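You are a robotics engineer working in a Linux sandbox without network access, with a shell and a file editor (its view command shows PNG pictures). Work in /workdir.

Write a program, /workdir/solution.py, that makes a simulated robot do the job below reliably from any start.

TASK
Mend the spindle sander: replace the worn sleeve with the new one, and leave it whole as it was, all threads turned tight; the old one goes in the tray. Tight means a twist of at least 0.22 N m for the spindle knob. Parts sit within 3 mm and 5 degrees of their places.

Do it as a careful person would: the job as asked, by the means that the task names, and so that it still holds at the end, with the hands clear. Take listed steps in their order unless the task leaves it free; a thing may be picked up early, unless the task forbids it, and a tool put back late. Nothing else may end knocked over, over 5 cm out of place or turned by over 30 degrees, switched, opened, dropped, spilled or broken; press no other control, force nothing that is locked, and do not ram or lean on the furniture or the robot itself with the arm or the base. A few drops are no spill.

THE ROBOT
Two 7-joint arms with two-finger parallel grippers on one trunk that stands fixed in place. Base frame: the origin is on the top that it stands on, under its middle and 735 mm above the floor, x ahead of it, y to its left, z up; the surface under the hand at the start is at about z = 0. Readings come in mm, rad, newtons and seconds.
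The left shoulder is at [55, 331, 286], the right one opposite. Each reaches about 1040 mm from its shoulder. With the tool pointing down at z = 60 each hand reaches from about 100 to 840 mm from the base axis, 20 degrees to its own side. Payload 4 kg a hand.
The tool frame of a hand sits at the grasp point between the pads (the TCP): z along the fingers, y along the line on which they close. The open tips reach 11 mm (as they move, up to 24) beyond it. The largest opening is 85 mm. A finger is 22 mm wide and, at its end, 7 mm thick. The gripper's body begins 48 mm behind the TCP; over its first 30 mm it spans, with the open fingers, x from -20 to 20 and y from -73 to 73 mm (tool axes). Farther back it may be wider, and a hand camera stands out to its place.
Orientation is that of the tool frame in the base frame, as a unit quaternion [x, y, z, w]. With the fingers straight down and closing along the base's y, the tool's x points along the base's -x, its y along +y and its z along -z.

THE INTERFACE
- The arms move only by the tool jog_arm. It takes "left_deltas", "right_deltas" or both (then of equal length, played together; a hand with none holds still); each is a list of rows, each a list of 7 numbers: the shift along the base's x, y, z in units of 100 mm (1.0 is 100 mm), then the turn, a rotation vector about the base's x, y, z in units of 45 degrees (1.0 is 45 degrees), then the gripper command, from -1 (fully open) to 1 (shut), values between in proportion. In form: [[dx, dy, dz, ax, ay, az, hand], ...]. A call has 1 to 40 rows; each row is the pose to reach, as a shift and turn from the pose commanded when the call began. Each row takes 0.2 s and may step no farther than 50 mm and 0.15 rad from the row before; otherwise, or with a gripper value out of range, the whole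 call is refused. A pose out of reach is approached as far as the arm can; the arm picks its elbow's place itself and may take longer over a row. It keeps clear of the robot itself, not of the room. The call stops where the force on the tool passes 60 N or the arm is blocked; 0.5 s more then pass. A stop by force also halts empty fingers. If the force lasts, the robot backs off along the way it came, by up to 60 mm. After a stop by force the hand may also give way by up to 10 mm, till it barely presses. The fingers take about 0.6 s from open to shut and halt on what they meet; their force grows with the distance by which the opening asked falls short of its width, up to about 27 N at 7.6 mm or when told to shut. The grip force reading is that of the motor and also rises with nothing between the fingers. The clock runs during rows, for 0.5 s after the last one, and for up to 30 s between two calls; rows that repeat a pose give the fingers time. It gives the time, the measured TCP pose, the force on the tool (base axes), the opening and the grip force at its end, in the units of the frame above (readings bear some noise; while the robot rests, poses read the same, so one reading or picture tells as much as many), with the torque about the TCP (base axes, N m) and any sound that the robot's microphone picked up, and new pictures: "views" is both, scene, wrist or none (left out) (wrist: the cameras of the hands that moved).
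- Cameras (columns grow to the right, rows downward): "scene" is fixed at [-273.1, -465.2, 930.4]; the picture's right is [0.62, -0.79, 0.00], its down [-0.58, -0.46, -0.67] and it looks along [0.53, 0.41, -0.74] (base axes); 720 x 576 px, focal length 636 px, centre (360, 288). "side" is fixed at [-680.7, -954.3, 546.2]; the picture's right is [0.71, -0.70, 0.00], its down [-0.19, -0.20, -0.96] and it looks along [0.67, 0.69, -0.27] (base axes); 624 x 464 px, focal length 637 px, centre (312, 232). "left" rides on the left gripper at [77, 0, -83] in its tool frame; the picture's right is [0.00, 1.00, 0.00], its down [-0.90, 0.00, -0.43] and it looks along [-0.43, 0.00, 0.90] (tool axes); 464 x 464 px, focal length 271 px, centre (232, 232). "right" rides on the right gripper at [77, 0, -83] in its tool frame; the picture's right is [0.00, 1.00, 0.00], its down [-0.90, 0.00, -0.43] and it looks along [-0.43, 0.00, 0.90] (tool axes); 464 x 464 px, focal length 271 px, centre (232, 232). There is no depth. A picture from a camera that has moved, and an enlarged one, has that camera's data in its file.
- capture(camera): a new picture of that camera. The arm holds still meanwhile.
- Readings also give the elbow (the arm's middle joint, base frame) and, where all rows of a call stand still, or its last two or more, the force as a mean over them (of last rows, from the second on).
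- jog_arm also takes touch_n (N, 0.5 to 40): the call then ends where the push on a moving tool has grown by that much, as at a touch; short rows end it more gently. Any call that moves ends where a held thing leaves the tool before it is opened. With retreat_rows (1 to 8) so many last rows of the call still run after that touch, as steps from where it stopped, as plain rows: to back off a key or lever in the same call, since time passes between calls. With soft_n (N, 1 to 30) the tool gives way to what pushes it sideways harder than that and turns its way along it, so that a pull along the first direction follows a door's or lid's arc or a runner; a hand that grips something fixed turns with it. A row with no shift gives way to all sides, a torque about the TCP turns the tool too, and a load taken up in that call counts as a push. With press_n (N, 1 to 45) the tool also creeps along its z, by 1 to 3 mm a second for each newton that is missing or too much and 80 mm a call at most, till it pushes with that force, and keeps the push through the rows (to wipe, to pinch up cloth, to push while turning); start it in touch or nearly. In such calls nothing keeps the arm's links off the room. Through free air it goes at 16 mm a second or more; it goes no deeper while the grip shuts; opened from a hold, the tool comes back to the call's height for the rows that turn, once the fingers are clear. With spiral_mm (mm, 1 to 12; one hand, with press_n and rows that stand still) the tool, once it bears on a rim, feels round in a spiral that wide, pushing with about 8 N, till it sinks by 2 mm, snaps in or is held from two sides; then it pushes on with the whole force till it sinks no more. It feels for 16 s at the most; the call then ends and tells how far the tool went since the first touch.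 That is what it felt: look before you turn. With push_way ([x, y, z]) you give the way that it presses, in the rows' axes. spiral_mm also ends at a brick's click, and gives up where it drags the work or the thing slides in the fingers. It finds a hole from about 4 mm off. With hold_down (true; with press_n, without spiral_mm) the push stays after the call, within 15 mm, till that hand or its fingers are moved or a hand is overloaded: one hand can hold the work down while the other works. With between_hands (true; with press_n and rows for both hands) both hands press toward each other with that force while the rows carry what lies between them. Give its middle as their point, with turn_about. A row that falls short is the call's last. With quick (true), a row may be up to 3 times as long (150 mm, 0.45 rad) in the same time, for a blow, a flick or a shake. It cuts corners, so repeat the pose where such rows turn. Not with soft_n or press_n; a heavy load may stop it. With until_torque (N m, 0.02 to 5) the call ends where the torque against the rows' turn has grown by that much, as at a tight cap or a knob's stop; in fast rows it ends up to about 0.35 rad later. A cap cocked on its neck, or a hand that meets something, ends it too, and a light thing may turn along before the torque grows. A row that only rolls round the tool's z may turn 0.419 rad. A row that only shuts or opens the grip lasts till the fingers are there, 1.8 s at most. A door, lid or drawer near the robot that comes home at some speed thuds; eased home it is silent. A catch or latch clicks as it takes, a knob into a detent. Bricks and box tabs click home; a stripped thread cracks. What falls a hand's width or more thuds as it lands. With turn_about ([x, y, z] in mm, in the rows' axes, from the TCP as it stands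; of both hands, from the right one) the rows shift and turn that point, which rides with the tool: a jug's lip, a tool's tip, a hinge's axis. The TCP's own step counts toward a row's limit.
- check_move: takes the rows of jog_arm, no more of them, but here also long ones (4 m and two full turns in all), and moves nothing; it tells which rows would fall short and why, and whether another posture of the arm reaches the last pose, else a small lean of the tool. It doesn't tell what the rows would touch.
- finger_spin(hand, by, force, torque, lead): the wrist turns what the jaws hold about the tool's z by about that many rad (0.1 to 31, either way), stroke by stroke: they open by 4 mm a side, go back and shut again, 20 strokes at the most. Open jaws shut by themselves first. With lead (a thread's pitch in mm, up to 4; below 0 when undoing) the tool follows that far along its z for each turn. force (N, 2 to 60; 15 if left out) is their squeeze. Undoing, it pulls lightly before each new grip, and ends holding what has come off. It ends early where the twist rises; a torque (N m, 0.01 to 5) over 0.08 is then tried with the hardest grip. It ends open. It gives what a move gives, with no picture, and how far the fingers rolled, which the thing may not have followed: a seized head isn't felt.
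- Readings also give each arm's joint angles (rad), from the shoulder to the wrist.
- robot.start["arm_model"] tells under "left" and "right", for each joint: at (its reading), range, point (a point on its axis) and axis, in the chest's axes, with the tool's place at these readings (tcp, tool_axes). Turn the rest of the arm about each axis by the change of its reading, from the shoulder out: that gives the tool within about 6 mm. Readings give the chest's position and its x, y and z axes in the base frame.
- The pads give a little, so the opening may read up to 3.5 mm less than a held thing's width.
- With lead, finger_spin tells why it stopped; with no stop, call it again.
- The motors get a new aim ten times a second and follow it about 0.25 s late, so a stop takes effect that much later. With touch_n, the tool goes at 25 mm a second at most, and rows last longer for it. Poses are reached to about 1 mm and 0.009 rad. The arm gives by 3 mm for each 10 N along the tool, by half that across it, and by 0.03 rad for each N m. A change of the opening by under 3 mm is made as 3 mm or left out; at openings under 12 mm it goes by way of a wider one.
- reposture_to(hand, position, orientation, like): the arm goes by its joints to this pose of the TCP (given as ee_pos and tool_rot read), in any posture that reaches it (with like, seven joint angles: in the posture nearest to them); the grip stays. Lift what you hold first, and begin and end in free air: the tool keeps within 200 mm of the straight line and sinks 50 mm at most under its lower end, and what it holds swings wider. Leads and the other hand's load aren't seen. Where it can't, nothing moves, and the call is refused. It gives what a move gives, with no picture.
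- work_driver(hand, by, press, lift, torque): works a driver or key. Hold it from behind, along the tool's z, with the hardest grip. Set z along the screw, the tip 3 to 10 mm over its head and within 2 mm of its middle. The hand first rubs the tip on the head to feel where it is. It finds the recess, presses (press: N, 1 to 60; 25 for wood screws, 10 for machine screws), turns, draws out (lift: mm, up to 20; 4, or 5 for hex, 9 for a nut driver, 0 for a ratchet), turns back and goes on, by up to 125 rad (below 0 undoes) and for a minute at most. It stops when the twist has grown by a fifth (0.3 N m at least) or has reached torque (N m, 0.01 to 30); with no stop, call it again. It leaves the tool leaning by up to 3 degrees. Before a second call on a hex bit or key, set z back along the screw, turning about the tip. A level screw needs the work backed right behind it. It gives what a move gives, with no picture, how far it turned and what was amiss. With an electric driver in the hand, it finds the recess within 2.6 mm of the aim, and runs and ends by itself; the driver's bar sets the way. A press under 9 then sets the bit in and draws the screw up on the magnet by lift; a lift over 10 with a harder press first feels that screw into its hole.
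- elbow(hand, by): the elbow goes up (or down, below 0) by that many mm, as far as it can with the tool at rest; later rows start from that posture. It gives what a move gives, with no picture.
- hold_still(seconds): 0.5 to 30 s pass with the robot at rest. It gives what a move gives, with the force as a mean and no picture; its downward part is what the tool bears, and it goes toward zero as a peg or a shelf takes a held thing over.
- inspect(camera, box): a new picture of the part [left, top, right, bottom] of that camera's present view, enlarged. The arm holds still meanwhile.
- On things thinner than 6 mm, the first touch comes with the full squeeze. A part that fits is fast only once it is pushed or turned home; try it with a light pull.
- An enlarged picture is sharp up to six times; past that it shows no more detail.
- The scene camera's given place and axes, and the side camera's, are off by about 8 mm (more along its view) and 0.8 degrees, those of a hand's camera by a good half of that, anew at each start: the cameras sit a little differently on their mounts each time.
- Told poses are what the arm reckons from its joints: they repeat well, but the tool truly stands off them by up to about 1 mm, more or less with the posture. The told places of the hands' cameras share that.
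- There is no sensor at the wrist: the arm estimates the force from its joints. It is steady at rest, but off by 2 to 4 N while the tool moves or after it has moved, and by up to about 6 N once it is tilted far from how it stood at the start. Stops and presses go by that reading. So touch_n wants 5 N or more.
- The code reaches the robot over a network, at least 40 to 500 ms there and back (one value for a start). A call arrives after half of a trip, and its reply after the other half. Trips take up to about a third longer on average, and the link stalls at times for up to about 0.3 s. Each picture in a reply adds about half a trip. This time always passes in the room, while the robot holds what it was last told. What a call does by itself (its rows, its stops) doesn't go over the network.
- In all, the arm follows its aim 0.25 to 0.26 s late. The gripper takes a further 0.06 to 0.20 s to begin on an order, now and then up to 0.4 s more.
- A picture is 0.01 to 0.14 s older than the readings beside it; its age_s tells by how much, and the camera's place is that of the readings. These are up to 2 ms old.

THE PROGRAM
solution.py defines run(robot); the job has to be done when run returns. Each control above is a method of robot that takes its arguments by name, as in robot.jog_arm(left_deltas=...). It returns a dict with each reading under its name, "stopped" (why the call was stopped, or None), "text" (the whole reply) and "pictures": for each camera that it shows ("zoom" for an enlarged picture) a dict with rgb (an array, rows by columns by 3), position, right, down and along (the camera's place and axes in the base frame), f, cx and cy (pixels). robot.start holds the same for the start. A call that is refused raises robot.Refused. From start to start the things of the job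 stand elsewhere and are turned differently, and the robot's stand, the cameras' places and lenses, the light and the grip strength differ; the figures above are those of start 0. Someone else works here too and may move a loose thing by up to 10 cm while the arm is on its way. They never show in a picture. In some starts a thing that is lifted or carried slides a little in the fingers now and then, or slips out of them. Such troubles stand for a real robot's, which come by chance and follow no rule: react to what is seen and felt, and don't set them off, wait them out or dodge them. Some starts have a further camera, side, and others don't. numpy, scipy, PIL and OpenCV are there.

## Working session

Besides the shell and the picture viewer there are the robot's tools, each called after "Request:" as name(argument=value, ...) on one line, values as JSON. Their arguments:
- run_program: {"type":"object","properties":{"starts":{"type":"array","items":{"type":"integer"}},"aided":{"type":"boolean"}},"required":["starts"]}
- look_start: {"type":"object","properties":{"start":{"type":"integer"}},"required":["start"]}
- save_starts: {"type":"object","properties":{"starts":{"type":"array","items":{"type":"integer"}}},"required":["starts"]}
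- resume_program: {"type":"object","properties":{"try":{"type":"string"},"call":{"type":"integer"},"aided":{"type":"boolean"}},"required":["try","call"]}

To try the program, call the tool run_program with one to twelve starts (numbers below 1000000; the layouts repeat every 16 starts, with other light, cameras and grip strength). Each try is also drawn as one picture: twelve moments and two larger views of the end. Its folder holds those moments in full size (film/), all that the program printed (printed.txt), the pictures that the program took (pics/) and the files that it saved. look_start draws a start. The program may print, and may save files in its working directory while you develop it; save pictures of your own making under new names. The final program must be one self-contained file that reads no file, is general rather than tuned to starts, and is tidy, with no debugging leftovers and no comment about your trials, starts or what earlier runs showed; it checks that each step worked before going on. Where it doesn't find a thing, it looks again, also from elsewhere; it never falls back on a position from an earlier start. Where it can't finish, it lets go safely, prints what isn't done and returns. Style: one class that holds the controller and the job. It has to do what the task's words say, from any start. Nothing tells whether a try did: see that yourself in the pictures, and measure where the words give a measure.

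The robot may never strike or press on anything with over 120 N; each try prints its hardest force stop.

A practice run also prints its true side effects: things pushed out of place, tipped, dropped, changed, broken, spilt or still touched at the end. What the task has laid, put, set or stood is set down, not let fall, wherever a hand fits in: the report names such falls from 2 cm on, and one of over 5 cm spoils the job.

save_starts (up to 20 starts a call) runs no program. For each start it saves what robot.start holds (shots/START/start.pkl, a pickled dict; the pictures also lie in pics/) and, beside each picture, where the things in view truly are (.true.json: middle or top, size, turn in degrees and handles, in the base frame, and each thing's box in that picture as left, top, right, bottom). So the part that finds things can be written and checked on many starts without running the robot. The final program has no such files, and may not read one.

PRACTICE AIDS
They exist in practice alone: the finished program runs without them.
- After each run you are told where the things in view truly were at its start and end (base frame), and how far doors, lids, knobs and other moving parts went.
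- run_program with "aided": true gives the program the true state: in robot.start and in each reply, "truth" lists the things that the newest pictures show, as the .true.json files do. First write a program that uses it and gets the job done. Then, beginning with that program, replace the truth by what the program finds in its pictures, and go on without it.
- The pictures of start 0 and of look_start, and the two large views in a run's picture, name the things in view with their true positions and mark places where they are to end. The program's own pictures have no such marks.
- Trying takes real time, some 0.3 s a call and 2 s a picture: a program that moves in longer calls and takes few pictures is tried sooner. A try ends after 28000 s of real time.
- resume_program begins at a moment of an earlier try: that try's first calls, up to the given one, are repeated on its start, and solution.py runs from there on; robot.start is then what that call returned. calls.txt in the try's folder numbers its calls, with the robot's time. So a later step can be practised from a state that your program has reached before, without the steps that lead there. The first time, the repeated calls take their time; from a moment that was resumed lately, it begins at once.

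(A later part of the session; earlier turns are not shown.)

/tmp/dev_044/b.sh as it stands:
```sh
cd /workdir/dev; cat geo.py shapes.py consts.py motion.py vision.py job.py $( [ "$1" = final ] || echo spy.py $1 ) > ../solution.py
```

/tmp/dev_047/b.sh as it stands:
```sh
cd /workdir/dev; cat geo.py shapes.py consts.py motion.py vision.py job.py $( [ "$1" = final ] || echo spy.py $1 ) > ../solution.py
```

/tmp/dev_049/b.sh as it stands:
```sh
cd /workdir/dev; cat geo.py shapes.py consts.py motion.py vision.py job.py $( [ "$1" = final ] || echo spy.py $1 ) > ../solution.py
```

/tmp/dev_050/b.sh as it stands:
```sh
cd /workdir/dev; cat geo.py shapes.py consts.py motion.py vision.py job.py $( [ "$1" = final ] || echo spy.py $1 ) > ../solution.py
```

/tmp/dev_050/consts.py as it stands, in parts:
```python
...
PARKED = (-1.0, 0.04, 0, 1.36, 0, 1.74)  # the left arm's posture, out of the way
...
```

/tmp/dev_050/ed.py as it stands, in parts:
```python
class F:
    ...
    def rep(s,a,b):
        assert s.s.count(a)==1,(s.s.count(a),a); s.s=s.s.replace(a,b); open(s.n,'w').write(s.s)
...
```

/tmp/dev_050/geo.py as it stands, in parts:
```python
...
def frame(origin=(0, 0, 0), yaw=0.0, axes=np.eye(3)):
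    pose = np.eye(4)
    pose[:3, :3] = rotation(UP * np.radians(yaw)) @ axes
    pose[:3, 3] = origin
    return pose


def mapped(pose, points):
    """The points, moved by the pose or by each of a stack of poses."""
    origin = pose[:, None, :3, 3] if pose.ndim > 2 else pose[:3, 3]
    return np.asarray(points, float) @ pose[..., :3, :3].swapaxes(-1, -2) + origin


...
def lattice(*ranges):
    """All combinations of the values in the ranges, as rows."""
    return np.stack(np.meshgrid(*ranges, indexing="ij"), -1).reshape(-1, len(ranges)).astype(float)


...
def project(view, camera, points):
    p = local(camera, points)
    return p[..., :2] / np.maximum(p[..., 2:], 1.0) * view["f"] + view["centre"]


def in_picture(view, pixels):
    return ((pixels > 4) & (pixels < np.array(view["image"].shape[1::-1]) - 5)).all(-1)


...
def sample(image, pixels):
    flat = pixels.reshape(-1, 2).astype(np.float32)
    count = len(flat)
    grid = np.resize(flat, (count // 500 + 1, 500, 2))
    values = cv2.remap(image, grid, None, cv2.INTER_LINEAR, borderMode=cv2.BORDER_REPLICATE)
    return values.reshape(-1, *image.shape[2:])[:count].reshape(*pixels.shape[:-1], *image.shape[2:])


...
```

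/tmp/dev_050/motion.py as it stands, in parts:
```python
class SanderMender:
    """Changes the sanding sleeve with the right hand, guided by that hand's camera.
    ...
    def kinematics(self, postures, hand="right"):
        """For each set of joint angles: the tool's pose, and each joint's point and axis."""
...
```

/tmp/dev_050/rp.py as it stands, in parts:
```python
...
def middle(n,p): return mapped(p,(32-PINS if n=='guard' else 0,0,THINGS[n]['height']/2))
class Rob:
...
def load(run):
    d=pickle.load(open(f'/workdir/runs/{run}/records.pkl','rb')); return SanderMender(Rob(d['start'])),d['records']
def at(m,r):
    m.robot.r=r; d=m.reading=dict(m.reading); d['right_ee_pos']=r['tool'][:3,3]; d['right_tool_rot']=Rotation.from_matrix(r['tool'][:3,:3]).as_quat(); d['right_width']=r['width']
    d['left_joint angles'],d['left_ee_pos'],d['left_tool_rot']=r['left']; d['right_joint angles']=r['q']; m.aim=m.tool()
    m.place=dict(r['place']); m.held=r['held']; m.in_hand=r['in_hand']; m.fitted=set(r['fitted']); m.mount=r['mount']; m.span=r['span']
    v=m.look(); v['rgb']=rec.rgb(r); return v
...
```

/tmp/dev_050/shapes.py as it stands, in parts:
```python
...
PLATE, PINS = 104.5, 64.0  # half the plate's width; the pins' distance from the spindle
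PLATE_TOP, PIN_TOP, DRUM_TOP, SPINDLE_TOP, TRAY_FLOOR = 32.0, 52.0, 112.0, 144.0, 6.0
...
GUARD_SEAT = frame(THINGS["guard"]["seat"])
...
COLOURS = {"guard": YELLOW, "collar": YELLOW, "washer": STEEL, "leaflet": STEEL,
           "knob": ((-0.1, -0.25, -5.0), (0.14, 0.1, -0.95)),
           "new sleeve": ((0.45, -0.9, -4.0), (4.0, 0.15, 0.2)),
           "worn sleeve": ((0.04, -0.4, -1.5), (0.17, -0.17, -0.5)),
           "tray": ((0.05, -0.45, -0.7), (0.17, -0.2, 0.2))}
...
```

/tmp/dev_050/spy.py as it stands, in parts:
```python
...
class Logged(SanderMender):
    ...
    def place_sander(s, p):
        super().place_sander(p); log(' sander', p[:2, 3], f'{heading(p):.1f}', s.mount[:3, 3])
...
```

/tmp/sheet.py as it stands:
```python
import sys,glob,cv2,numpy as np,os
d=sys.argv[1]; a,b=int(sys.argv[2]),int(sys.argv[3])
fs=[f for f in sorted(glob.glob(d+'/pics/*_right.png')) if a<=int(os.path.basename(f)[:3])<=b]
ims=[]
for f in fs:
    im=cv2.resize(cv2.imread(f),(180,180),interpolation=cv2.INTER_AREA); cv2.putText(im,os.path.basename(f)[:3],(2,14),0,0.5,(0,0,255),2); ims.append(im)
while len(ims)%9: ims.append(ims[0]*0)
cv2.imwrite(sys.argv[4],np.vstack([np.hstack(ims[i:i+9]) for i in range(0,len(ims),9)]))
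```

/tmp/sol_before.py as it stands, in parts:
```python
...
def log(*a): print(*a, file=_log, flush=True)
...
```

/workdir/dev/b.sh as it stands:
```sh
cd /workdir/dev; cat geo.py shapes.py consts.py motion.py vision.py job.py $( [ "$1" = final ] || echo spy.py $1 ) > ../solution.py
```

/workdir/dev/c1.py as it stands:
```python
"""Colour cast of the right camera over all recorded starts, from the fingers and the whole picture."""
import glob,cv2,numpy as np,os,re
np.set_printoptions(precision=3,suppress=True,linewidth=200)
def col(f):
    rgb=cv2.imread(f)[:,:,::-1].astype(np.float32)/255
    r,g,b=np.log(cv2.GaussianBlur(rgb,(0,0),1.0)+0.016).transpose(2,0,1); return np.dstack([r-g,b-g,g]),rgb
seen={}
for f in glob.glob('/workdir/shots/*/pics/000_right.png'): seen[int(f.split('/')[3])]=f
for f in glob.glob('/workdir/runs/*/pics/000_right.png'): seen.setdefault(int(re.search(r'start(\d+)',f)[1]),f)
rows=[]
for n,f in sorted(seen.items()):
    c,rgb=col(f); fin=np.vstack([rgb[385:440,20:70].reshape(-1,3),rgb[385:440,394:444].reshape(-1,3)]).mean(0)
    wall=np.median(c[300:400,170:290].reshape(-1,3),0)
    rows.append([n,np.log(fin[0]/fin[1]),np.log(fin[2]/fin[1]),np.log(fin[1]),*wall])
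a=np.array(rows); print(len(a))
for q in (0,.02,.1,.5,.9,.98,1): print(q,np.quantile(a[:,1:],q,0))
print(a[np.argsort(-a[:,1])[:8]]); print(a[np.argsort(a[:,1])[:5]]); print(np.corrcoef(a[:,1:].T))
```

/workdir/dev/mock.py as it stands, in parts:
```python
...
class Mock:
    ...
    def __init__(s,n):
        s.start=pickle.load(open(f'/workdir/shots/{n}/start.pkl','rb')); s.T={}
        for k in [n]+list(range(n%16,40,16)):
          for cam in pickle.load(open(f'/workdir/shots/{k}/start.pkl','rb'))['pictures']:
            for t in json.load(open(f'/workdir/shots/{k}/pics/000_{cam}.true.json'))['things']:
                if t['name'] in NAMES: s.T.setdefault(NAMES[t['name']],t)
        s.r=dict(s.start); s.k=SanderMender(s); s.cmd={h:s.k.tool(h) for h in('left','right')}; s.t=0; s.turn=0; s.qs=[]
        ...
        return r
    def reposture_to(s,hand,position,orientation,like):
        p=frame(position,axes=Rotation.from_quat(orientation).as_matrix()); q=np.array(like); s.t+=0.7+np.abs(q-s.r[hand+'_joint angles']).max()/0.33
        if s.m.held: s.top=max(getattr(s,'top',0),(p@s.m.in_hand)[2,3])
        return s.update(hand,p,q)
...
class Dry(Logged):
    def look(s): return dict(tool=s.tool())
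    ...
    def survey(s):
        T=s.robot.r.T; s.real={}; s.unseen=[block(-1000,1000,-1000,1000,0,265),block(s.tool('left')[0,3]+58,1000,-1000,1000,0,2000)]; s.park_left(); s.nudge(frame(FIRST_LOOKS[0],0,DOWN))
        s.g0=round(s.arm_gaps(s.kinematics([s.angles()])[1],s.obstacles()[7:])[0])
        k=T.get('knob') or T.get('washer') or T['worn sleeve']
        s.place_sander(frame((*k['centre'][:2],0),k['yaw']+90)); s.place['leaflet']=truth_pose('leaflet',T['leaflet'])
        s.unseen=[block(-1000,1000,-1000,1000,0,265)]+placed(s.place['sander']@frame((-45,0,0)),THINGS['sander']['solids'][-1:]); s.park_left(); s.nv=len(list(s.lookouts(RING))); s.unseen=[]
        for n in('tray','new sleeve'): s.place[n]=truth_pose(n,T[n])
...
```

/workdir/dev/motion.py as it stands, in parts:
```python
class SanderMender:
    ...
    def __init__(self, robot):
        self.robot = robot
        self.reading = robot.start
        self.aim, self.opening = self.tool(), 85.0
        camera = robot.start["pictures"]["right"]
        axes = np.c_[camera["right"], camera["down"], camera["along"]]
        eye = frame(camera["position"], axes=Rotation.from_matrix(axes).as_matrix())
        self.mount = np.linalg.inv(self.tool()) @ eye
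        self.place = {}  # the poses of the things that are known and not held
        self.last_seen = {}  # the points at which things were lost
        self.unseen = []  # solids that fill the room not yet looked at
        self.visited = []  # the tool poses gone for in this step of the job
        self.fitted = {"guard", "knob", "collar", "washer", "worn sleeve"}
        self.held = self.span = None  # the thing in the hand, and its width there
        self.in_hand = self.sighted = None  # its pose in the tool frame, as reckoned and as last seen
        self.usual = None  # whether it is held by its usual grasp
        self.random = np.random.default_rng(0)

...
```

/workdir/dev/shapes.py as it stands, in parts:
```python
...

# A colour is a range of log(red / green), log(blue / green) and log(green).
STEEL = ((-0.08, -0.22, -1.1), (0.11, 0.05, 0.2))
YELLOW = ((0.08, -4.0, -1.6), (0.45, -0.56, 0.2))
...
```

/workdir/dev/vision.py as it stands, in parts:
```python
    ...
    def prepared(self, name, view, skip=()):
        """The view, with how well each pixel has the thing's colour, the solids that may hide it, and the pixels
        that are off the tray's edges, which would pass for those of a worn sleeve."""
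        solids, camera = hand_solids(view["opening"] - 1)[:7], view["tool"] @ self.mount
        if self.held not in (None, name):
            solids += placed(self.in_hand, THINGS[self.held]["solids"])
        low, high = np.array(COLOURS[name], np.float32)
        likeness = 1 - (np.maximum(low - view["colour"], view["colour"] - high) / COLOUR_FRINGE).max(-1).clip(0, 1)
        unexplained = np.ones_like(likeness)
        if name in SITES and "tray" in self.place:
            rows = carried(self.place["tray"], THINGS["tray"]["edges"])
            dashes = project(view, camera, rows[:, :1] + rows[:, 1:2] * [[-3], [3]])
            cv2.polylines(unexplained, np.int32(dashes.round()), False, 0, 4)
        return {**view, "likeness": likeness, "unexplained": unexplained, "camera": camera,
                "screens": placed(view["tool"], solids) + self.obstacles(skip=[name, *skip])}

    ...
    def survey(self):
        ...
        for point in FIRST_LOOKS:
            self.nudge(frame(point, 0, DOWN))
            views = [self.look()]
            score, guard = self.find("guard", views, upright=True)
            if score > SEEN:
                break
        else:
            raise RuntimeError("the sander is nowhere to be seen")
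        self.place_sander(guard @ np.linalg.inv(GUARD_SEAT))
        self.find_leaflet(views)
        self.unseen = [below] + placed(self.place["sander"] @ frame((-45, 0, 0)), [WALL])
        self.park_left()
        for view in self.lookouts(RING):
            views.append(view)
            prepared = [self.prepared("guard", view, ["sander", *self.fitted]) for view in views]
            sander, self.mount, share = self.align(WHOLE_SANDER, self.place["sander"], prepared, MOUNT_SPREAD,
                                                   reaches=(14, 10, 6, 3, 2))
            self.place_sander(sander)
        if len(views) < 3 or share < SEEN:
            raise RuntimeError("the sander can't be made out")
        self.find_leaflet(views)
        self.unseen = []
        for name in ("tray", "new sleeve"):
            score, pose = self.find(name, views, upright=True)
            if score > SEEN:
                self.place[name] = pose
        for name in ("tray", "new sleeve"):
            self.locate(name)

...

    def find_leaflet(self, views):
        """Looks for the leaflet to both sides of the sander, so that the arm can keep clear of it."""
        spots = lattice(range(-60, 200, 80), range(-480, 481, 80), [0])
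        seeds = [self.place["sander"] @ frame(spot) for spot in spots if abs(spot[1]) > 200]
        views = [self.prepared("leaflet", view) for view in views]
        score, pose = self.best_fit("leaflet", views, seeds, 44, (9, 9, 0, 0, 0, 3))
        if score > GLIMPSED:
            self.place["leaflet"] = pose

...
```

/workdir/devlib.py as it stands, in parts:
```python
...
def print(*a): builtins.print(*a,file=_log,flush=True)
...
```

```bash
cd /workdir/dev; export OMP_NUM_THREADS=1 OPENBLAS_NUM_THREADS=1; cat ed.py; python3 - <<'E'
from ed import *
c=F('consts')
c.rep("# A colour is a range of log(red / green), log(blue / green) and log(green).\n",
"# A colour is a range of log(red / green), log(blue / green) and log(green), in the light in which the sander's\n# plate has PLATE_COLOUR.\nPLATE_COLOUR = (0.02, -0.12, -0.43)\n")
m=F('motion')
m.rep("        self.place = {}  # the poses","        self.cast = np.zeros(3)  # by how much the light and the camera shift all colours\n        self.place = {}  # the poses")
v=F('vision')
v.rep("low, high = np.array(COLOURS[name], np.float32)","low, high = np.float32(COLOURS[name] + self.cast)")
v.rep("""        self.place_sander(guard @ np.linalg.inv(GUARD_SEAT))
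        self.find_leaflet(views)""","""        self.place_sander(guard @ np.linalg.inv(GUARD_SEAT))
        self.measure_cast(views)
        self.find_leaflet(views)""")
v.rep("""be made out")
        self.find_leaflet(views)""","""be made out")
        self.measure_cast(views)
        self.find_leaflet(views)""")
v.rep("    def find_leaflet(self, views):",'''    def measure_cast(self, views):
        """Takes the colour cast from the sander's plate, which serves as a grey card."""
        span = np.arange(10 - PLATE, PLATE - 9, 10)
        points, colours = mapped(self.place["sander"], lattice(span, span, [PLATE_TOP])), []
        for view in views:
            pixels = project(view, view["tool"] @ self.mount, points)
            colours.append(sample(view["colour"], pixels)[in_picture(view, pixels)])
        self.cast = np.median(np.vstack(colours), 0) - PLATE_COLOUR

    def find_leaflet(self, views):''')
E
diff -r /tmp/dev_050 . -x '*.pyc' -x __pycache__ | grep -v "^Only" | head -60
```

```text
class F:
    def __init__(s,n): s.n='/workdir/dev/'+n+'.py'; s.s=open(s.n).read()
    def rep(s,a,b):
        assert s.s.count(a)==1,(s.s.count(a),a); s.s=s.s.replace(a,b); open(s.n,'w').write(s.s)
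    def fn(s,name,text):
        """Replaces a method."""
        import re
        m=re.search(r'(    @staticmethod\n)?    def '+name+r'\(.*?(?=\n    def |\n    @static|\n    # ---|\n\ndef |\Z)',s.s,re.S); assert m,name
        s.s=s.s[:m.start()]+text.strip('\n')+'\n'*bool(text.strip())+s.s[m.end()+(not text.strip()):]; open(s.n,'w').write(s.s)
diff -r -x '*.pyc' -x __pycache__ /tmp/dev_050/mock.py ./mock.py
63c63
<             d=(s.aim-f.f_locals['start'])[:3,3]*(1,1,0); d*=max(1-7/np.linalg.norm(d),0); s.real[n]=shifted(s.real[n],d); S.log('PUSHED',n,d); s.pushes=getattr(s,'pushes',0)+1
---
>             d=(s.aim-f.f_locals['start'])[:3,3]*(1,1,0); d*=max(1-7/np.linalg.norm(d),0); s.real[n]=shifted(s.real[n],d); S.log('PUSHED',n,d); s.npush=getattr(s,'npush',0)+1Traceback (most recent call last):
  File "<stdin>", line 3, in <module>
  File "/workdir/dev/ed.py", line 4, in rep
    assert s.s.count(a)==1,(s.s.count(a),a); s.s=s.s.replace(a,b); open(s.n,'w').write(s.s)
           ^^^^^^^^^^^^^^^
AssertionError: (0, '# A colour is a range of log(red / green), log(blue / green) and log(green).\n')
```

Request:
save_starts(starts=[3029,4021,4022,4023,4024,4025,4026,4027,4028,4029,4030,4031,4032,4033,4034,4035,4036,4037,4038,4039])

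```text
shots/3029: start.pkl, pics/000_scene.true.json, pics/000_right.true.json, pics/000_left.true.json, pics/000_side.true.json
shots/4021: start.pkl, pics/000_scene.true.json, pics/000_right.true.json, pics/000_left.true.json, pics/000_side.true.json
shots/4022: start.pkl, pics/000_scene.true.json, pics/000_right.true.json, pics/000_left.true.json, pics/000_side.true.json
shots/4023: start.pkl, pics/000_scene.true.json, pics/000_right.true.json, pics/000_left.true.json, pics/000_side.true.json
shots/4024: start.pkl, pics/000_scene.true.json, pics/000_right.true.json, pics/000_left.true.json, pics/000_side.true.json
shots/4025: start.pkl, pics/000_scene.true.json, pics/000_right.true.json, pics/000_left.true.json, pics/000_side.true.json
shots/4026: start.pkl, pics/000_scene.true.json, pics/000_right.true.json, pics/000_left.true.json, pics/000_side.true.json
shots/4027: start.pkl, pics/000_scene.true.json, pics/000_right.true.json, pics/000_left.true.json, pics/000_side.true.json
shots/4028: start.pkl, pics/000_scene.true.json, pics/000_right.true.json, pics/000_left.true.json, pics/000_side.true.json
shots/4029: start.pkl, pics/000_scene.true.json, pics/000_right.true.json, pics/000_left.true.json, pics/000_side.true.json
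shots/4030: start.pkl, pics/000_scene.true.json, pics/000_right.true.json, pics/000_left.true.json, pics/000_side.true.json
shots/4031: start.pkl, pics/000_scene.true.json, pics/000_right.true.json, pics/000_left.true.json, pics/000_side.true.json
shots/4032: start.pkl, pics/000_scene.true.json, pics/000_right.true.json, pics/000_left.true.json, pics/000_side.true.json
shots/4033: start.pkl, pics/000_scene.true.json, pics/000_right.true.json, pics/000_left.true.json, pics/000_side.true.json
shots/4034: start.pkl, pics/000_scene.true.json, pics/000_right.true.json, pics/000_left.true.json, pics/000_side.true.json
shots/4035: start.pkl, pics/000_scene.true.json, pics/000_right.true.json, pics/000_left.true.json, pics/000_side.true.json
shots/4036: start.pkl, pics/000_scene.true.json, pics/000_right.true.json, pics/000_left.true.json, pics/000_side.true.json
shots/4037: start.pkl, pics/000_scene.true.json, pics/000_right.true.json, pics/000_left.true.json, pics/000_side.true.json
shots/4038: start.pkl, pics/000_scene.true.json, pics/000_right.true.json, pics/000_left.true.json, pics/000_side.true.json
shots/4039: start.pkl, pics/000_scene.true.json, pics/000_right.true.json, pics/000_left.true.json, pics/000_side.true.json
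```

```bash
cd /workdir/dev; export OMP_NUM_THREADS=1 OPENBLAS_NUM_THREADS=1; python3 - <<'E'
from ed import *
def rep(a,b):
    hit=[n for n in('geo','shapes','consts','motion','vision','job') if a in F(n).s]; assert len(hit)==1,(hit,a); F(hit[0]).rep(a,b)
rep("# A colour is a range of log(red / green), log(blue / green) and log(green).\n",
"# A colour is a range of log(red / green), log(blue / green) and log(green), in the light in which the sander's\n# plate has PLATE_COLOUR.\nPLATE_COLOUR = (0.02, -0.12, -0.43)\n")
rep("        self.place = {}  # the poses","        self.cast = np.zeros(3)  # by how much the light and the camera shift all colours\n        self.place = {}  # the poses")
rep("low, high = np.array(COLOURS[name], np.float32)","low, high = np.float32(COLOURS[name] + self.cast)")
rep("""        self.place_sander(guard @ np.linalg.inv(GUARD_SEAT))
        self.find_leaflet(views)""","""        self.place_sander(guard @ np.linalg.inv(GUARD_SEAT))
        self.measure_cast(views)
        self.find_leaflet(views)""")
rep("""be made out")
        self.find_leaflet(views)""","""be made out")
        self.measure_cast(views)
        self.find_leaflet(views)""")
rep("    def find_leaflet(self, views):",'''    def measure_cast(self, views):
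        """Takes the colour cast from the sander's plate, which serves as a grey card."""
        span = np.arange(10 - PLATE, PLATE - 9, 10)
        points, colours = mapped(self.place["sander"], lattice(span, span, [PLATE_TOP])), []
        for view in views:
            pixels = project(view, view["tool"] @ self.mount, points)
            colours.append(sample(view["colour"], pixels)[in_picture(view, pixels)])
        self.cast = np.median(np.vstack(colours), 0) - PLATE_COLOUR

    def find_leaflet(self, views):''')
E
cat > c5.py <<'E'
"""Replays the survey of a final-build run from its pictures, with extra gains: c5.py RUN START [gainR,gainG,gainB ...]"""
from rp import *
import glob,json
run,n=sys.argv[1:3]; start=pickle.load(open(f'/workdir/shots/{n}/start.pkl','rb')); fs=sorted(glob.glob(f'/workdir/runs/{run}/pics/*_right.png'))[1:8]
for gain in sys.argv[3:] or ['1,1,1']:
  for on in (0,1):
    m=SanderMender(Rob(start)); mount0=m.mount.copy(); q=list(fs); g=np.array(eval(gain))
    class R:
        pass
    def capture(camera):
        f=q.pop(0); j=json.load(open(f[:-3]+'json')); T=frame(j['position'],axes=Rotation.from_matrix(np.c_[j['right'],j['down'],j['along']]).as_matrix())@np.linalg.inv(mount0)
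        d=m.reading=dict(m.reading); d['right_ee_pos']=T[:3,3]; d['right_tool_rot']=Rotation.from_matrix(T[:3,:3]).as_quat()
        return dict(pictures=dict(right=dict(rgb=(cv2.imread(f)[:,:,::-1]*g).clip(0,255).astype(np.uint8),f=j['f'],cx=j['cx'],cy=j['cy'])))
    m.robot.capture=capture; m.nudge=m.park_left=lambda *a:None; m.view_from=lambda o:[m.look()] if q else []; m.locate=lambda n:None
    d=m.reading=dict(m.reading); a=np.r_[PARKED,2.6]; P=m.kinematics([a],'left')[0][0]; d['left_joint angles']=a; d['left_ee_pos']=P[:3,3]; d['left_tool_rot']=Rotation.from_matrix(P[:3,:3]).as_quat()
    if not on: m.measure_cast=lambda v:None
    out=[]; bf=m.best_fit
    def best(name,*a,**k): s,p=bf(name,*a,**k); out.append(f"{name} {s:.2f} {middle(name,p)[:2].round()}"); return s,p
    m.best_fit=best
    try: m.survey()
    except Exception as e: out.append(repr(e))
    print(gain,'balanced' if on else 'as before',m.cast,*out,sep=' | ',flush=True)
E
python3 c5.py 054_start3029 3029 1,1,1 1.1,1,0.9 0.75,1,1.25 0.65,0.65,0.65 1.1,1.3,1.4; python3 c1.py | tail -28 | head -21
```

```text
1,1,1 | as before | [0. 0. 0.] | guard 0.82 [224.  25.] | leaflet 0.47 [ 295. -318.] | leaflet 0.41 [ 290. -314.] | tray 0.22 [225.  -5.] | new sleeve 0.68 [ 126. -157.]
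1,1,1 | balanced | [ 0.15 -0.08 -0.07] | guard 0.82 [224.  25.] | leaflet 0.62 [ 295. -318.] | leaflet 0.55 [ 290. -314.] | tray 0.68 [269. 260.] | new sleeve 0.68 [ 126. -157.]
1.1,1,0.9 | as before | [0. 0. 0.] | guard 0.60 [223. 197.] | leaflet 0.19 [466. 366.] | RuntimeError("the sander can't be made out")
1.1,1,0.9 | balanced | [ 0.33 -0.34 -0.27] | guard 0.60 [223. 197.] | leaflet 0.17 [402. 128.] | RuntimeError("the sander can't be made out")
0.75,1,1.25 | as before | [0. 0. 0.] | guard 0.69 [224.  25.] | leaflet 0.52 [ 295. -318.] | leaflet 0.48 [ 290. -314.] | tray 0.19 [ 155. -146.] | new sleeve 0.68 [ 126. -157.]
0.75,1,1.25 | balanced | [-0.13  0.14 -0.07] | guard 0.69 [224.  25.] | leaflet 0.61 [ 295. -318.] | leaflet 0.55 [ 290. -314.] | tray 0.68 [269. 260.] | new sleeve 0.68 [ 126. -157.]
0.65,0.65,0.65 | as before | [0. 0. 0.] | guard 0.82 [224.  25.] | leaflet 0.46 [ 294. -318.] | leaflet 0.41 [ 290. -314.] | tray 0.16 [229.  -6.] | new sleeve 0.68 [ 126. -157.]
0.65,0.65,0.65 | balanced | [ 0.15 -0.07 -0.5 ] | guard 0.82 [224.  25.] | leaflet 0.61 [ 294. -318.] | leaflet 0.55 [ 290. -314.] | tray 0.67 [269. 260.] | new sleeve 0.68 [ 126. -157.]
1.1,1.3,1.4 | as before | [0. 0. 0.] | guard 0.82 [224.  25.] | leaflet 0.62 [ 295. -318.] | leaflet 0.55 [ 290. -314.] | tray 0.68 [269. 260.] | new sleeve 0.68 [ 126. -157.]
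1.1,1.3,1.4 | balanced | [-0.01 -0.01  0.18] | guard 0.82 [224.  25.] | leaflet 0.62 [ 295. -318.] | leaflet 0.55 [ 290. -314.] | tray 0.69 [269. 260.] | new sleeve 0.68 [ 126. -157.]
198
0 [-0.046 -0.226 -2.325 -0.045 -0.169 -0.705]
0.02 [-0.025 -0.217 -2.193 -0.029 -0.151 -0.634]
0.1 [ 0.003 -0.176 -2.112 -0.006 -0.122 -0.579]
0.5 [ 0.049 -0.112 -1.923  0.028 -0.081 -0.452]
0.9 [ 0.105 -0.059 -1.69   0.064 -0.046 -0.321]
0.98 [ 0.135 -0.034 -1.473  0.095 -0.027 -0.252]
1 [ 0.234 -0.021 -1.167  0.174 -0.017 -0.142]
[[3029.       0.234   -0.223   -2.065    0.174   -0.169   -0.507]
 [  50.       0.165   -0.165   -2.027    0.107   -0.118   -0.493]
 [3027.       0.154   -0.155   -1.895    0.094   -0.105   -0.456]
 [3013.       0.151   -0.199   -1.96     0.106   -0.136   -0.471]
 [ 100.       0.134   -0.176   -2.175    0.076   -0.116   -0.584]
 [4036.       0.129   -0.148   -1.923    0.083   -0.1     -0.528]
 [4011.       0.126   -0.203   -2.       0.075   -0.14    -0.554]
 [  35.       0.126   -0.146   -1.167    0.102   -0.119   -0.289]]
[[  68.      -0.046   -0.091   -2.093   -0.04    -0.068   -0.51 ]
 [2076.      -0.043   -0.042   -1.683   -0.045   -0.028   -0.289]
 [2063.      -0.033   -0.085   -1.73    -0.039   -0.058   -0.253]
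 [4034.      -0.026   -0.033   -1.773   -0.034   -0.023   -0.405]
 [3021.      -0.025   -0.066   -2.112   -0.029   -0.047   -0.527]]
```

```bash
cd /workdir/dev; cat >> c1.py <<'E'
print('dark',a[np.argsort(a[:,6])[:5]][:,[0,3,4,5,6]]); print('bright',a[np.argsort(-a[:,6])[:5]][:,[0,3,4,5,6]]); print('blue',a[np.argsort(-a[:,5])[:4]][:,[0,3,4,5,6]]); print('yellow',a[np.argsort(a[:,5])[:5]][:,[0,3,4,5,6]]); print('brightfingers',a[np.argsort(-a[:,3])[:4]][:,[0,3,4,5,6]])
# sharpness and grain
rows=[]
for n,f in sorted(seen.items()):
    im=cv2.imread(f,0).astype(np.float32); w=im[300:400,170:290]; grain=(w-cv2.GaussianBlur(w,(0,0),2)).std()
    g=cv2.GaussianBlur(im,(0,0),0.7)[290:400,60:140]; s=np.hypot(cv2.Sobel(g,-1,1,0),cv2.Sobel(g,-1,0,1))/8
    rows.append([n,grain,np.quantile(s,0.99)/(np.quantile(g,.9)-np.quantile(g,.1))])
b=np.array(rows); print('grain/sharp',np.quantile(b[:,1:],(0,.1,.5,.9,1),0).T); print('grainy',b[np.argsort(-b[:,1])[:5]]); print('blurry',b[np.argsort(b[:,2])[:5]])
E
python3 c1.py | sed -n '/^dark/,$p'; cd ..; sh dev/b.sh final; awk 'length>120' solution.py | wc -l; cp solution.py /tmp/final_055.py; cp -r dev /tmp/dev_055
```

```text
dark [[2023.      -2.317    0.046   -0.065   -0.705]
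 [2006.      -2.325    0.023   -0.064   -0.701]
 [3017.      -2.253    0.013   -0.038   -0.665]
 [2054.      -2.192    0.043   -0.093   -0.634]
 [  51.      -2.151    0.054   -0.121   -0.634]]
bright [[3032.      -1.589    0.011   -0.075   -0.142]
 [  33.      -1.474   -0.013   -0.061   -0.164]
 [3026.      -1.601    0.01    -0.073   -0.187]
 [4016.      -1.52     0.042   -0.088   -0.244]
 [2063.      -1.73    -0.039   -0.058   -0.253]]
blue [[4032.      -2.019   -0.005   -0.017   -0.508]
 [3035.      -1.904    0.004   -0.018   -0.429]
 [4034.      -1.773   -0.034   -0.023   -0.405]
 [4029.      -1.805    0.009   -0.026   -0.377]]
yellow [[3029.      -2.065    0.174   -0.169   -0.507]
 [1005.      -2.037    0.059   -0.159   -0.406]
 [  60.      -1.956    0.053   -0.153   -0.496]
 [  42.      -1.905    0.05    -0.152   -0.48 ]
 [4014.      -2.113    0.072   -0.151   -0.523]]
brightfingers [[  35.      -1.167    0.102   -0.119   -0.289]
 [   2.      -1.4      0.035   -0.102   -0.33 ]
 [4039.      -1.452    0.026   -0.085   -0.466]
 [  62.      -1.467    0.019   -0.043   -0.457]]
grain/sharp [[ 0.616  0.702  1.209  2.11  10.586]
 [ 0.263  0.296  0.349  0.389  0.439]]
grainy [[  35.      10.586    0.396]
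 [   2.       8.5      0.39 ]
 [4039.       5.977    0.364]
 [  40.       4.542    0.343]
 [  62.       4.321    0.276]]
blurry [[3007.       1.709    0.263]
 [  62.       4.321    0.276]
 [4001.       1.725    0.277]
 [  12.       1.636    0.278]
 [ 101.       1.53     0.279]]
0
```

Request:
run_program(starts=[3029,35,100,1005,2006,2023,4001,4011,4016,4034,4036,4039])

```text
start 3029: the program ran to its end; ended at 677 s after 316 calls; force stops 0; side effects: none; picture: runs/057_start3029/film.png
truly, at the start (base frame, mm): new sleeve middle [125.0, -157.0, 37.0], turned 104.0 degrees; drum washer middle [186.0, 32.0, 116.0], turned -97.0 degrees; brass collar middle [186.0, 32.0, 127.0], turned -97.0 degrees; spindle guard middle [218.0, 29.0, 101.0], turned -97.0 degrees; spindle knob middle [186.0, 32.0, 147.0], turned -97.0 degrees; worn sleeve middle [186.0, 32.0, 73.0], turned -97.0 degrees; worn tray top [268.0, 259.0, 6.0], turned -97.0 degrees; tray middle [268.0, 259.0, 18.0], turned -97.0 degrees; leaflet middle [290.0, -313.0, 133.0], turned -96.0 degrees
truly, at the end (base frame, mm): new sleeve middle [187.0, 32.0, 73.0], turned 97.0 degrees; drum washer middle [186.0, 33.0, 116.0], turned 24.0 degrees; brass collar middle [186.0, 33.0, 127.0], turned -52.0 degrees; spindle guard middle [218.0, 29.0, 101.0], turned -97.0 degrees; spindle knob middle [186.0, 32.0, 147.0], turned 40.0 degrees; worn sleeve middle [267.0, 259.0, 43.0], turned -127.0 degrees; worn tray top [268.0, 259.0, 6.0], turned -97.0 degrees; tray middle [268.0, 259.0, 18.0], turned -97.0 degrees; leaflet middle [290.0, -313.0, 133.0], turned -96.0 degrees

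start 35: the program ran to its end; ended at 579 s after 256 calls; force stops 0; side effects: none; picture: runs/057_start35/film.png
truly, at the start (base frame, mm): new sleeve middle [103.0, -82.0, 37.0], turned -6.0 degrees; drum washer middle [186.0, 132.0, 116.0], turned -97.0 degrees; brass collar middle [186.0, 132.0, 127.0], turned -97.0 degrees; spindle guard middle [218.0, 129.0, 101.0], turned -97.0 degrees; spindle knob middle [186.0, 132.0, 147.0], turned -97.0 degrees; worn sleeve middle [186.0, 132.0, 73.0], turned -97.0 degrees; worn tray top [268.0, 359.0, 6.0], turned -97.0 degrees; tray middle [268.0, 359.0, 18.0], turned -97.0 degrees
truly, at the end (base frame, mm): rubber drum middle [186.0, 132.0, 74.0], turned -97.0 degrees; new sleeve middle [89.0, 15.0, 21.0], turned -96.0 degrees; drum washer middle [41.0, 180.0, 4.0], turned -6.0 degrees; brass collar middle [165.0, 211.0, 39.0], turned -97.0 degrees; spindle guard middle [325.0, 177.0, 69.0], turned -97.0 degrees; spindle knob middle [119.0, 80.0, 45.0], turned -78.0 degrees; worn sleeve middle [268.0, 360.0, 43.0], turned -112.0 degrees; worn tray top [268.0, 359.0, 6.0], turned -97.0 degrees
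Stopped, because the new sleeve is nowhere to be seen. Not done: put the new sleeve on; put the washer on; put the collar on; put the knob on; put the guard on.

start 100: the program ran to its end; ended at 689 s after 314 calls; force stops 0; side effects: none; picture: runs/057_start100/film.png
truly, at the start (base frame, mm): new sleeve middle [51.0, -113.0, 37.0], turned -176.0 degrees; drum washer middle [186.0, 32.0, 116.0], turned -96.0 degrees; brass collar middle [186.0, 32.0, 127.0], turned -96.0 degrees; spindle guard middle [218.0, 29.0, 101.0], turned -96.0 degrees; spindle knob middle [186.0, 32.0, 147.0], turned -96.0 degrees; worn sleeve middle [186.0, 32.0, 73.0], turned -96.0 degrees; worn tray top [268.0, 260.0, 6.0], turned -96.0 degrees; leaflet middle [278.0, -325.0, 133.0], turned -95.0 degrees; tray middle [268.0, 260.0, 18.0], turned -96.0 degrees
truly, at the end (base frame, mm): new sleeve middle [186.0, 32.0, 73.0], turned -167.0 degrees; drum washer middle [186.0, 32.0, 116.0], turned -97.0 degrees; brass collar middle [186.0, 33.0, 127.0], turned -112.0 degrees; spindle guard middle [218.0, 28.0, 101.0], turned -96.0 degrees; spindle knob middle [186.0, 32.0, 147.0], turned 40.0 degrees; worn sleeve middle [268.0, 260.0, 43.0], turned -96.0 degrees; worn tray top [268.0, 260.0, 6.0], turned -97.0 degrees; tray middle [268.0, 260.0, 18.0], turned -97.0 degrees; leaflet middle [278.0, -325.0, 133.0], turned -95.0 degrees

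start 1005: the program ran to its end; ended at 732 s after 327 calls; force stops 0; side effects: none; picture: runs/057_start1005/film.png
truly, at the start (base frame, mm): new sleeve middle [110.0, -177.0, 37.0], turned 98.0 degrees; drum washer middle [186.0, 32.0, 116.0], turned -96.0 degrees; brass collar middle [186.0, 32.0, 127.0], turned -96.0 degrees; spindle guard middle [218.0, 29.0, 101.0], turned -96.0 degrees; spindle knob middle [186.0, 32.0, 147.0], turned -96.0 degrees; worn sleeve middle [186.0, 32.0, 73.0], turned -96.0 degrees; worn tray top [268.0, 260.0, 6.0], turned -96.0 degrees; leaflet middle [281.0, -319.0, 133.0], turned -99.0 degrees
truly, at the end (base frame, mm): new sleeve middle [187.0, 32.0, 73.0], turned 91.0 degrees; drum washer middle [186.0, 33.0, 116.0], turned -97.0 degrees; brass collar middle [187.0, 32.0, 127.0], turned -169.0 degrees; spindle guard middle [218.0, 28.0, 101.0], turned -96.0 degrees; spindle knob middle [186.0, 32.0, 147.0], turned 47.0 degrees; worn sleeve middle [268.0, 260.0, 43.0], turned -96.0 degrees; worn tray top [268.0, 260.0, 6.0], turned -97.0 degrees; tray middle [268.0, 260.0, 18.0], turned -97.0 degrees; leaflet middle [281.0, -319.0, 133.0], turned -99.0 degrees

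start 2006: the program ran to its end; ended at 701 s after 311 calls; force stops 0; side effects: none; picture: runs/057_start2006/film.png
truly, at the start (base frame, mm): new sleeve middle [123.0, -45.0, 37.0], turned -18.0 degrees; drum washer middle [186.0, 132.0, 116.0], turned -97.0 degrees; brass collar middle [186.0, 132.0, 127.0], turned -97.0 degrees; spindle guard middle [218.0, 129.0, 101.0], turned -97.0 degrees; spindle knob middle [186.0, 132.0, 147.0], turned -97.0 degrees; worn sleeve middle [186.0, 132.0, 73.0], turned -97.0 degrees; worn tray top [268.0, 359.0, 6.0], turned -97.0 degrees; leaflet middle [283.0, -210.0, 133.0], turned -95.0 degrees; tray middle [268.0, 359.0, 18.0], turned -97.0 degrees
truly, at the end (base frame, mm): new sleeve middle [186.0, 133.0, 73.0], turned -70.0 degrees; drum washer middle [186.0, 132.0, 116.0], turned 173.0 degrees; brass collar middle [187.0, 132.0, 127.0], turned 173.0 degrees; spindle guard middle [219.0, 129.0, 101.0], turned -96.0 degrees; spindle knob middle [186.0, 132.0, 147.0], turned 147.0 degrees; worn sleeve middle [268.0, 360.0, 43.0], turned -97.0 degrees; worn tray top [268.0, 359.0, 6.0], turned -97.0 degrees; tray middle [268.0, 359.0, 18.0], turned -97.0 degrees; leaflet middle [283.0, -210.0, 133.0], turned -95.0 degrees

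start 2023: the program ran to its end; ended at 696 s after 314 calls; force stops 0; side effects: none; picture: runs/057_start2023/film.png
truly, at the start (base frame, mm): new sleeve middle [355.0, 121.0, 37.0], turned -28.0 degrees; drum washer middle [186.0, 82.0, 116.0], turned -97.0 degrees; brass collar middle [186.0, 82.0, 127.0], turned -97.0 degrees; spindle guard middle [218.0, 79.0, 101.0], turned -97.0 degrees; spindle knob middle [186.0, 82.0, 147.0], turned -97.0 degrees; worn sleeve middle [186.0, 82.0, 73.0], turned -97.0 degrees; worn tray top [268.0, 309.0, 6.0], turned -97.0 degrees; leaflet middle [286.0, -263.0, 133.0], turned -96.0 degrees; tray middle [268.0, 309.0, 18.0], turned -97.0 degrees
truly, at the end (base frame, mm): new sleeve middle [186.0, 83.0, 73.0], turned -51.0 degrees; drum washer middle [186.0, 82.0, 116.0], turned -107.0 degrees; brass collar middle [186.0, 83.0, 127.0], turned -82.0 degrees; spindle guard middle [218.0, 78.0, 101.0], turned -96.0 degrees; spindle knob middle [186.0, 82.0, 147.0], turned 23.0 degrees; worn sleeve middle [269.0, 310.0, 43.0], turned -97.0 degrees; worn tray top [268.0, 309.0, 6.0], turned -97.0 degrees; tray middle [268.0, 309.0, 18.0], turned -97.0 degrees; leaflet middle [286.0, -263.0, 133.0], turned -96.0 degrees

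start 4001: the program ran to its end; ended at 762 s after 340 calls; force stops 0; side effects: none; picture: runs/057_start4001/film.png
truly, at the start (base frame, mm): new sleeve middle [373.0, 43.0, 37.0], turned 23.0 degrees; drum washer middle [186.0, 32.0, 116.0], turned -96.0 degrees; brass collar middle [186.0, 32.0, 127.0], turned -96.0 degrees; spindle guard middle [218.0, 29.0, 101.0], turned -96.0 degrees; spindle knob middle [186.0, 32.0, 147.0], turned -96.0 degrees; worn sleeve middle [186.0, 32.0, 73.0], turned -96.0 degrees; worn tray top [268.0, 260.0, 6.0], turned -96.0 degrees; tray middle [268.0, 260.0, 18.0], turned -96.0 degrees
truly, at the end (base frame, mm): new sleeve middle [187.0, 33.0, 73.0], turned -3.0 degrees; drum washer middle [187.0, 32.0, 116.0], turned 128.0 degrees; brass collar middle [186.0, 32.0, 127.0], turned -157.0 degrees; spindle guard middle [218.0, 28.0, 101.0], turned -97.0 degrees; spindle knob middle [186.0, 32.0, 147.0], turned -18.0 degrees; worn sleeve middle [266.0, 259.0, 43.0], turned -96.0 degrees; worn tray top [268.0, 260.0, 6.0], turned -97.0 degrees; tray middle [268.0, 260.0, 18.0], turned -97.0 degrees; leaflet middle [251.0, -316.0, 133.0], turned -99.0 degrees

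start 4011: the program ran to its end; ended at 720 s after 318 calls; force stops 0; side effects: none; picture: runs/057_start4011/film.png
truly, at the start (base frame, mm): new sleeve middle [122.0, -93.0, 37.0], turned -167.0 degrees; drum washer middle [186.0, 132.0, 116.0], turned -97.0 degrees; brass collar middle [186.0, 132.0, 127.0], turned -97.0 degrees; spindle guard middle [218.0, 129.0, 101.0], turned -97.0 degrees; spindle knob middle [186.0, 132.0, 147.0], turned -97.0 degrees; worn sleeve middle [186.0, 132.0, 73.0], turned -97.0 degrees; worn tray top [268.0, 359.0, 6.0], turned -97.0 degrees; leaflet middle [292.0, -222.0, 133.0], turned -97.0 degrees; tray middle [268.0, 359.0, 18.0], turned -97.0 degrees
truly, at the end (base frame, mm): new sleeve middle [186.0, 132.0, 73.0], turned 172.0 degrees; drum washer middle [186.0, 133.0, 116.0], turned -97.0 degrees; brass collar middle [186.0, 133.0, 127.0], turned -147.0 degrees; spindle guard middle [218.0, 128.0, 101.0], turned -97.0 degrees; spindle knob middle [186.0, 132.0, 147.0], turned 12.0 degrees; worn sleeve middle [267.0, 360.0, 43.0], turned -112.0 degrees; worn tray top [268.0, 359.0, 6.0], turned -97.0 degrees; tray middle [268.0, 359.0, 18.0], turned -97.0 degrees; leaflet middle [292.0, -222.0, 133.0], turned -97.0 degrees

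start 4016: the program ran to its end; ended at 723 s after 329 calls; force stops 0; side effects: none; picture: runs/057_start4016/film.png
truly, at the start (base frame, mm): new sleeve middle [59.0, -134.0, 37.0], turned -141.0 degrees; drum washer middle [186.0, 32.0, 116.0], turned -97.0 degrees; brass collar middle [186.0, 32.0, 127.0], turned -97.0 degrees; spindle guard middle [218.0, 29.0, 101.0], turned -97.0 degrees; spindle knob middle [186.0, 32.0, 147.0], turned -97.0 degrees; worn sleeve middle [186.0, 32.0, 73.0], turned -97.0 degrees; worn tray top [268.0, 259.0, 6.0], turned -97.0 degrees; tray middle [268.0, 259.0, 18.0], turned -97.0 degrees
truly, at the end (base frame, mm): new sleeve middle [186.0, 32.0, 73.0], turned -132.0 degrees; drum washer middle [186.0, 32.0, 116.0], turned -142.0 degrees; brass collar middle [187.0, 33.0, 127.0], turned -102.0 degrees; spindle guard middle [219.0, 29.0, 101.0], turned -97.0 degrees; spindle knob middle [186.0, 32.0, 147.0], turned 39.0 degrees; worn sleeve middle [267.0, 260.0, 43.0], turned -96.0 degrees; worn tray top [268.0, 259.0, 6.0], turned -97.0 degrees; tray middle [268.0, 259.0, 18.0], turned -97.0 degrees; leaflet middle [292.0, -322.0, 133.0], turned -97.0 degrees

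start 4034: the program ran to its end; ended at 696 s after 311 calls; force stops 0; side effects: none; picture: runs/057_start4034/film.png
truly, at the start (base frame, mm): new sleeve middle [95.0, -87.0, 37.0], turned -84.0 degrees; drum washer middle [186.0, 132.0, 116.0], turned -96.0 degrees; brass collar middle [186.0, 132.0, 127.0], turned -96.0 degrees; spindle guard middle [218.0, 129.0, 101.0], turned -96.0 degrees; spindle knob middle [186.0, 132.0, 147.0], turned -96.0 degrees; worn sleeve middle [186.0, 132.0, 73.0], turned -96.0 degrees; worn tray top [268.0, 360.0, 6.0], turned -96.0 degrees; leaflet middle [279.0, -214.0, 133.0], turned -95.0 degrees; tray middle [268.0, 360.0, 18.0], turned -96.0 degrees
truly, at the end (base frame, mm): new sleeve middle [186.0, 133.0, 73.0], turned -91.0 degrees; drum washer middle [187.0, 132.0, 116.0], turned -112.0 degrees; brass collar middle [186.0, 133.0, 127.0], turned -52.0 degrees; spindle guard middle [219.0, 129.0, 101.0], turned -96.0 degrees; spindle knob middle [186.0, 132.0, 147.0], turned 146.0 degrees; worn sleeve middle [268.0, 360.0, 43.0], turned -96.0 degrees; worn tray top [268.0, 360.0, 6.0], turned -97.0 degrees; tray middle [268.0, 360.0, 18.0], turned -97.0 degrees; leaflet middle [279.0, -214.0, 133.0], turned -95.0 degrees

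start 4036: the program ran to its end; ended at 678 s after 317 calls; force stops 0; side effects: none; picture: runs/057_start4036/film.png
truly, at the start (base frame, mm): new sleeve middle [51.0, -113.0, 37.0], turned -177.0 degrees; drum washer middle [186.0, 32.0, 116.0], turned -97.0 degrees; brass collar middle [186.0, 32.0, 127.0], turned -97.0 degrees; spindle guard middle [218.0, 29.0, 101.0], turned -97.0 degrees; spindle knob middle [186.0, 32.0, 147.0], turned -97.0 degrees; worn sleeve middle [186.0, 32.0, 73.0], turned -97.0 degrees; worn tray top [268.0, 259.0, 6.0], turned -97.0 degrees; tray middle [268.0, 259.0, 18.0], turned -97.0 degrees; leaflet middle [278.0, -326.0, 133.0], turned -95.0 degrees
truly, at the end (base frame, mm): new sleeve middle [186.0, 32.0, 73.0], turned -167.0 degrees; drum washer middle [187.0, 32.0, 116.0], turned -97.0 degrees; brass collar middle [187.0, 32.0, 127.0], turned -111.0 degrees; spindle guard middle [218.0, 28.0, 101.0], turned -96.0 degrees; spindle knob middle [186.0, 32.0, 147.0], turned 44.0 degrees; worn sleeve middle [267.0, 261.0, 43.0], turned -96.0 degrees; worn tray top [268.0, 259.0, 6.0], turned -97.0 degrees; tray middle [268.0, 259.0, 18.0], turned -97.0 degrees; leaflet middle [278.0, -326.0, 133.0], turned -95.0 degrees

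start 4039: the program ran to its end; ended at 758 s after 340 calls; force stops 0; side effects: none; picture: runs/057_start4039/film.png
truly, at the start (base frame, mm): new sleeve middle [355.0, 121.0, 37.0], turned -28.0 degrees; drum washer middle [186.0, 82.0, 116.0], turned -97.0 degrees; brass collar middle [186.0, 82.0, 127.0], turned -97.0 degrees; spindle guard middle [218.0, 79.0, 101.0], turned -97.0 degrees; spindle knob middle [186.0, 82.0, 147.0], turned -97.0 degrees; worn sleeve middle [186.0, 82.0, 73.0], turned -97.0 degrees; worn tray top [268.0, 309.0, 6.0], turned -97.0 degrees; leaflet middle [286.0, -263.0, 133.0], turned -96.0 degrees; tray middle [268.0, 309.0, 18.0], turned -97.0 degrees
truly, at the end (base frame, mm): new sleeve middle [186.0, 82.0, 73.0], turned -80.0 degrees; drum washer middle [187.0, 82.0, 116.0], turned 140.0 degrees; brass collar middle [187.0, 82.0, 127.0], turned -108.0 degrees; spindle guard middle [218.0, 78.0, 101.0], turned -96.0 degrees; spindle knob middle [186.0, 82.0, 147.0], turned 42.0 degrees; worn sleeve middle [268.0, 309.0, 43.0], turned -97.0 degrees; worn tray top [268.0, 309.0, 6.0], turned -97.0 degrees; tray middle [268.0, 309.0, 18.0], turned -97.0 degrees; leaflet middle [286.0, -263.0, 133.0], turned -96.0 degrees
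```

```bash
cd /workdir; for d in runs/055_*; do echo "$d printed=$(wc -c < $d/printed.txt) spins=$(grep -c finger_spin $d/calls.txt) captures=$(grep -c capture $d/calls.txt) calls=$(wc -l < $d/calls.txt)"; cat $d/printed.txt; done
```

```text
runs/055_* printed= spins= captures= calls=bash: runs/055_*/printed.txt: No such file or directory
grep: runs/055_*/calls.txt: No such file or directory
grep: runs/055_*/calls.txt: No such file or directory
bash: runs/055_*/calls.txt: No such file or directory
cat: 'runs/055_*/printed.txt': No such file or directory
```

```bash
cd /workdir; for d in runs/057_*; do echo "$d printed=$(wc -c < $d/printed.txt) spins=$(grep -c finger_spin $d/calls.txt) captures=$(grep -c capture $d/calls.txt) calls=$(wc -l < $d/calls.txt)"; done; python3 /tmp/sheet.py runs/057_start35 195 400 /tmp/s35.png; sed -n '170,215p' runs/057_start35/calls.txt | tr '\n' ';'
```

```text
runs/057_start100 printed=0 spins=2 captures=67 calls=314
runs/057_start1005 printed=0 spins=2 captures=74 calls=327
runs/057_start2006 printed=0 spins=2 captures=67 calls=311
runs/057_start2023 printed=0 spins=2 captures=72 calls=314
runs/057_start3029 printed=0 spins=2 captures=67 calls=316
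runs/057_start35 printed=161 spins=0 captures=70 calls=256
runs/057_start4001 printed=0 spins=2 captures=76 calls=340
runs/057_start4011 printed=0 spins=2 captures=71 calls=318
runs/057_start4016 printed=0 spins=2 captures=73 calls=329
runs/057_start4034 printed=0 spins=2 captures=68 calls=311
runs/057_start4036 printed=0 spins=2 captures=67 calls=317
runs/057_start4039 printed=0 spins=2 captures=80 calls=340
170 367.7 s reposture_to;171 369.7 s reposture_to;172 369.8 s capture;173 370.9 s jog_arm;174 373.7 s jog_arm;175 373.8 s capture;176 375.7 s jog_arm;177 375.8 s capture;178 377.4 s jog_arm;179 377.5 s capture;180 379.8 s reposture_to;181 381.4 s reposture_to;182 383.1 s reposture_to;183 384.5 s jog_arm;184 386.0 s jog_arm;185 386.1 s capture;186 389.4 s reposture_to;187 389.5 s capture;188 394.5 s reposture_to;189 394.6 s capture;190 400.6 s jog_arm;191 402.9 s reposture_to;192 403.0 s capture;193 406.9 s reposture_to;194 407.0 s capture;195 413.4 s reposture_to;196 413.5 s capture;197 419.2 s reposture_to;198 421.0 s reposture_to;199 421.1 s capture;200 424.4 s reposture_to;201 426.8 s reposture_to;202 426.9 s capture;203 435.3 s reposture_to;204 435.4 s capture;205 441.1 s reposture_to;206 442.7 s reposture_to;207 442.8 s capture;208 446.5 s reposture_to;209 446.6 s capture;210 452.1 s reposture_to;211 452.2 s capture;212 456.4 s reposture_to;213 459.6 s reposture_to;214 459.8 s capture;215 463.3 s reposture_to;
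```

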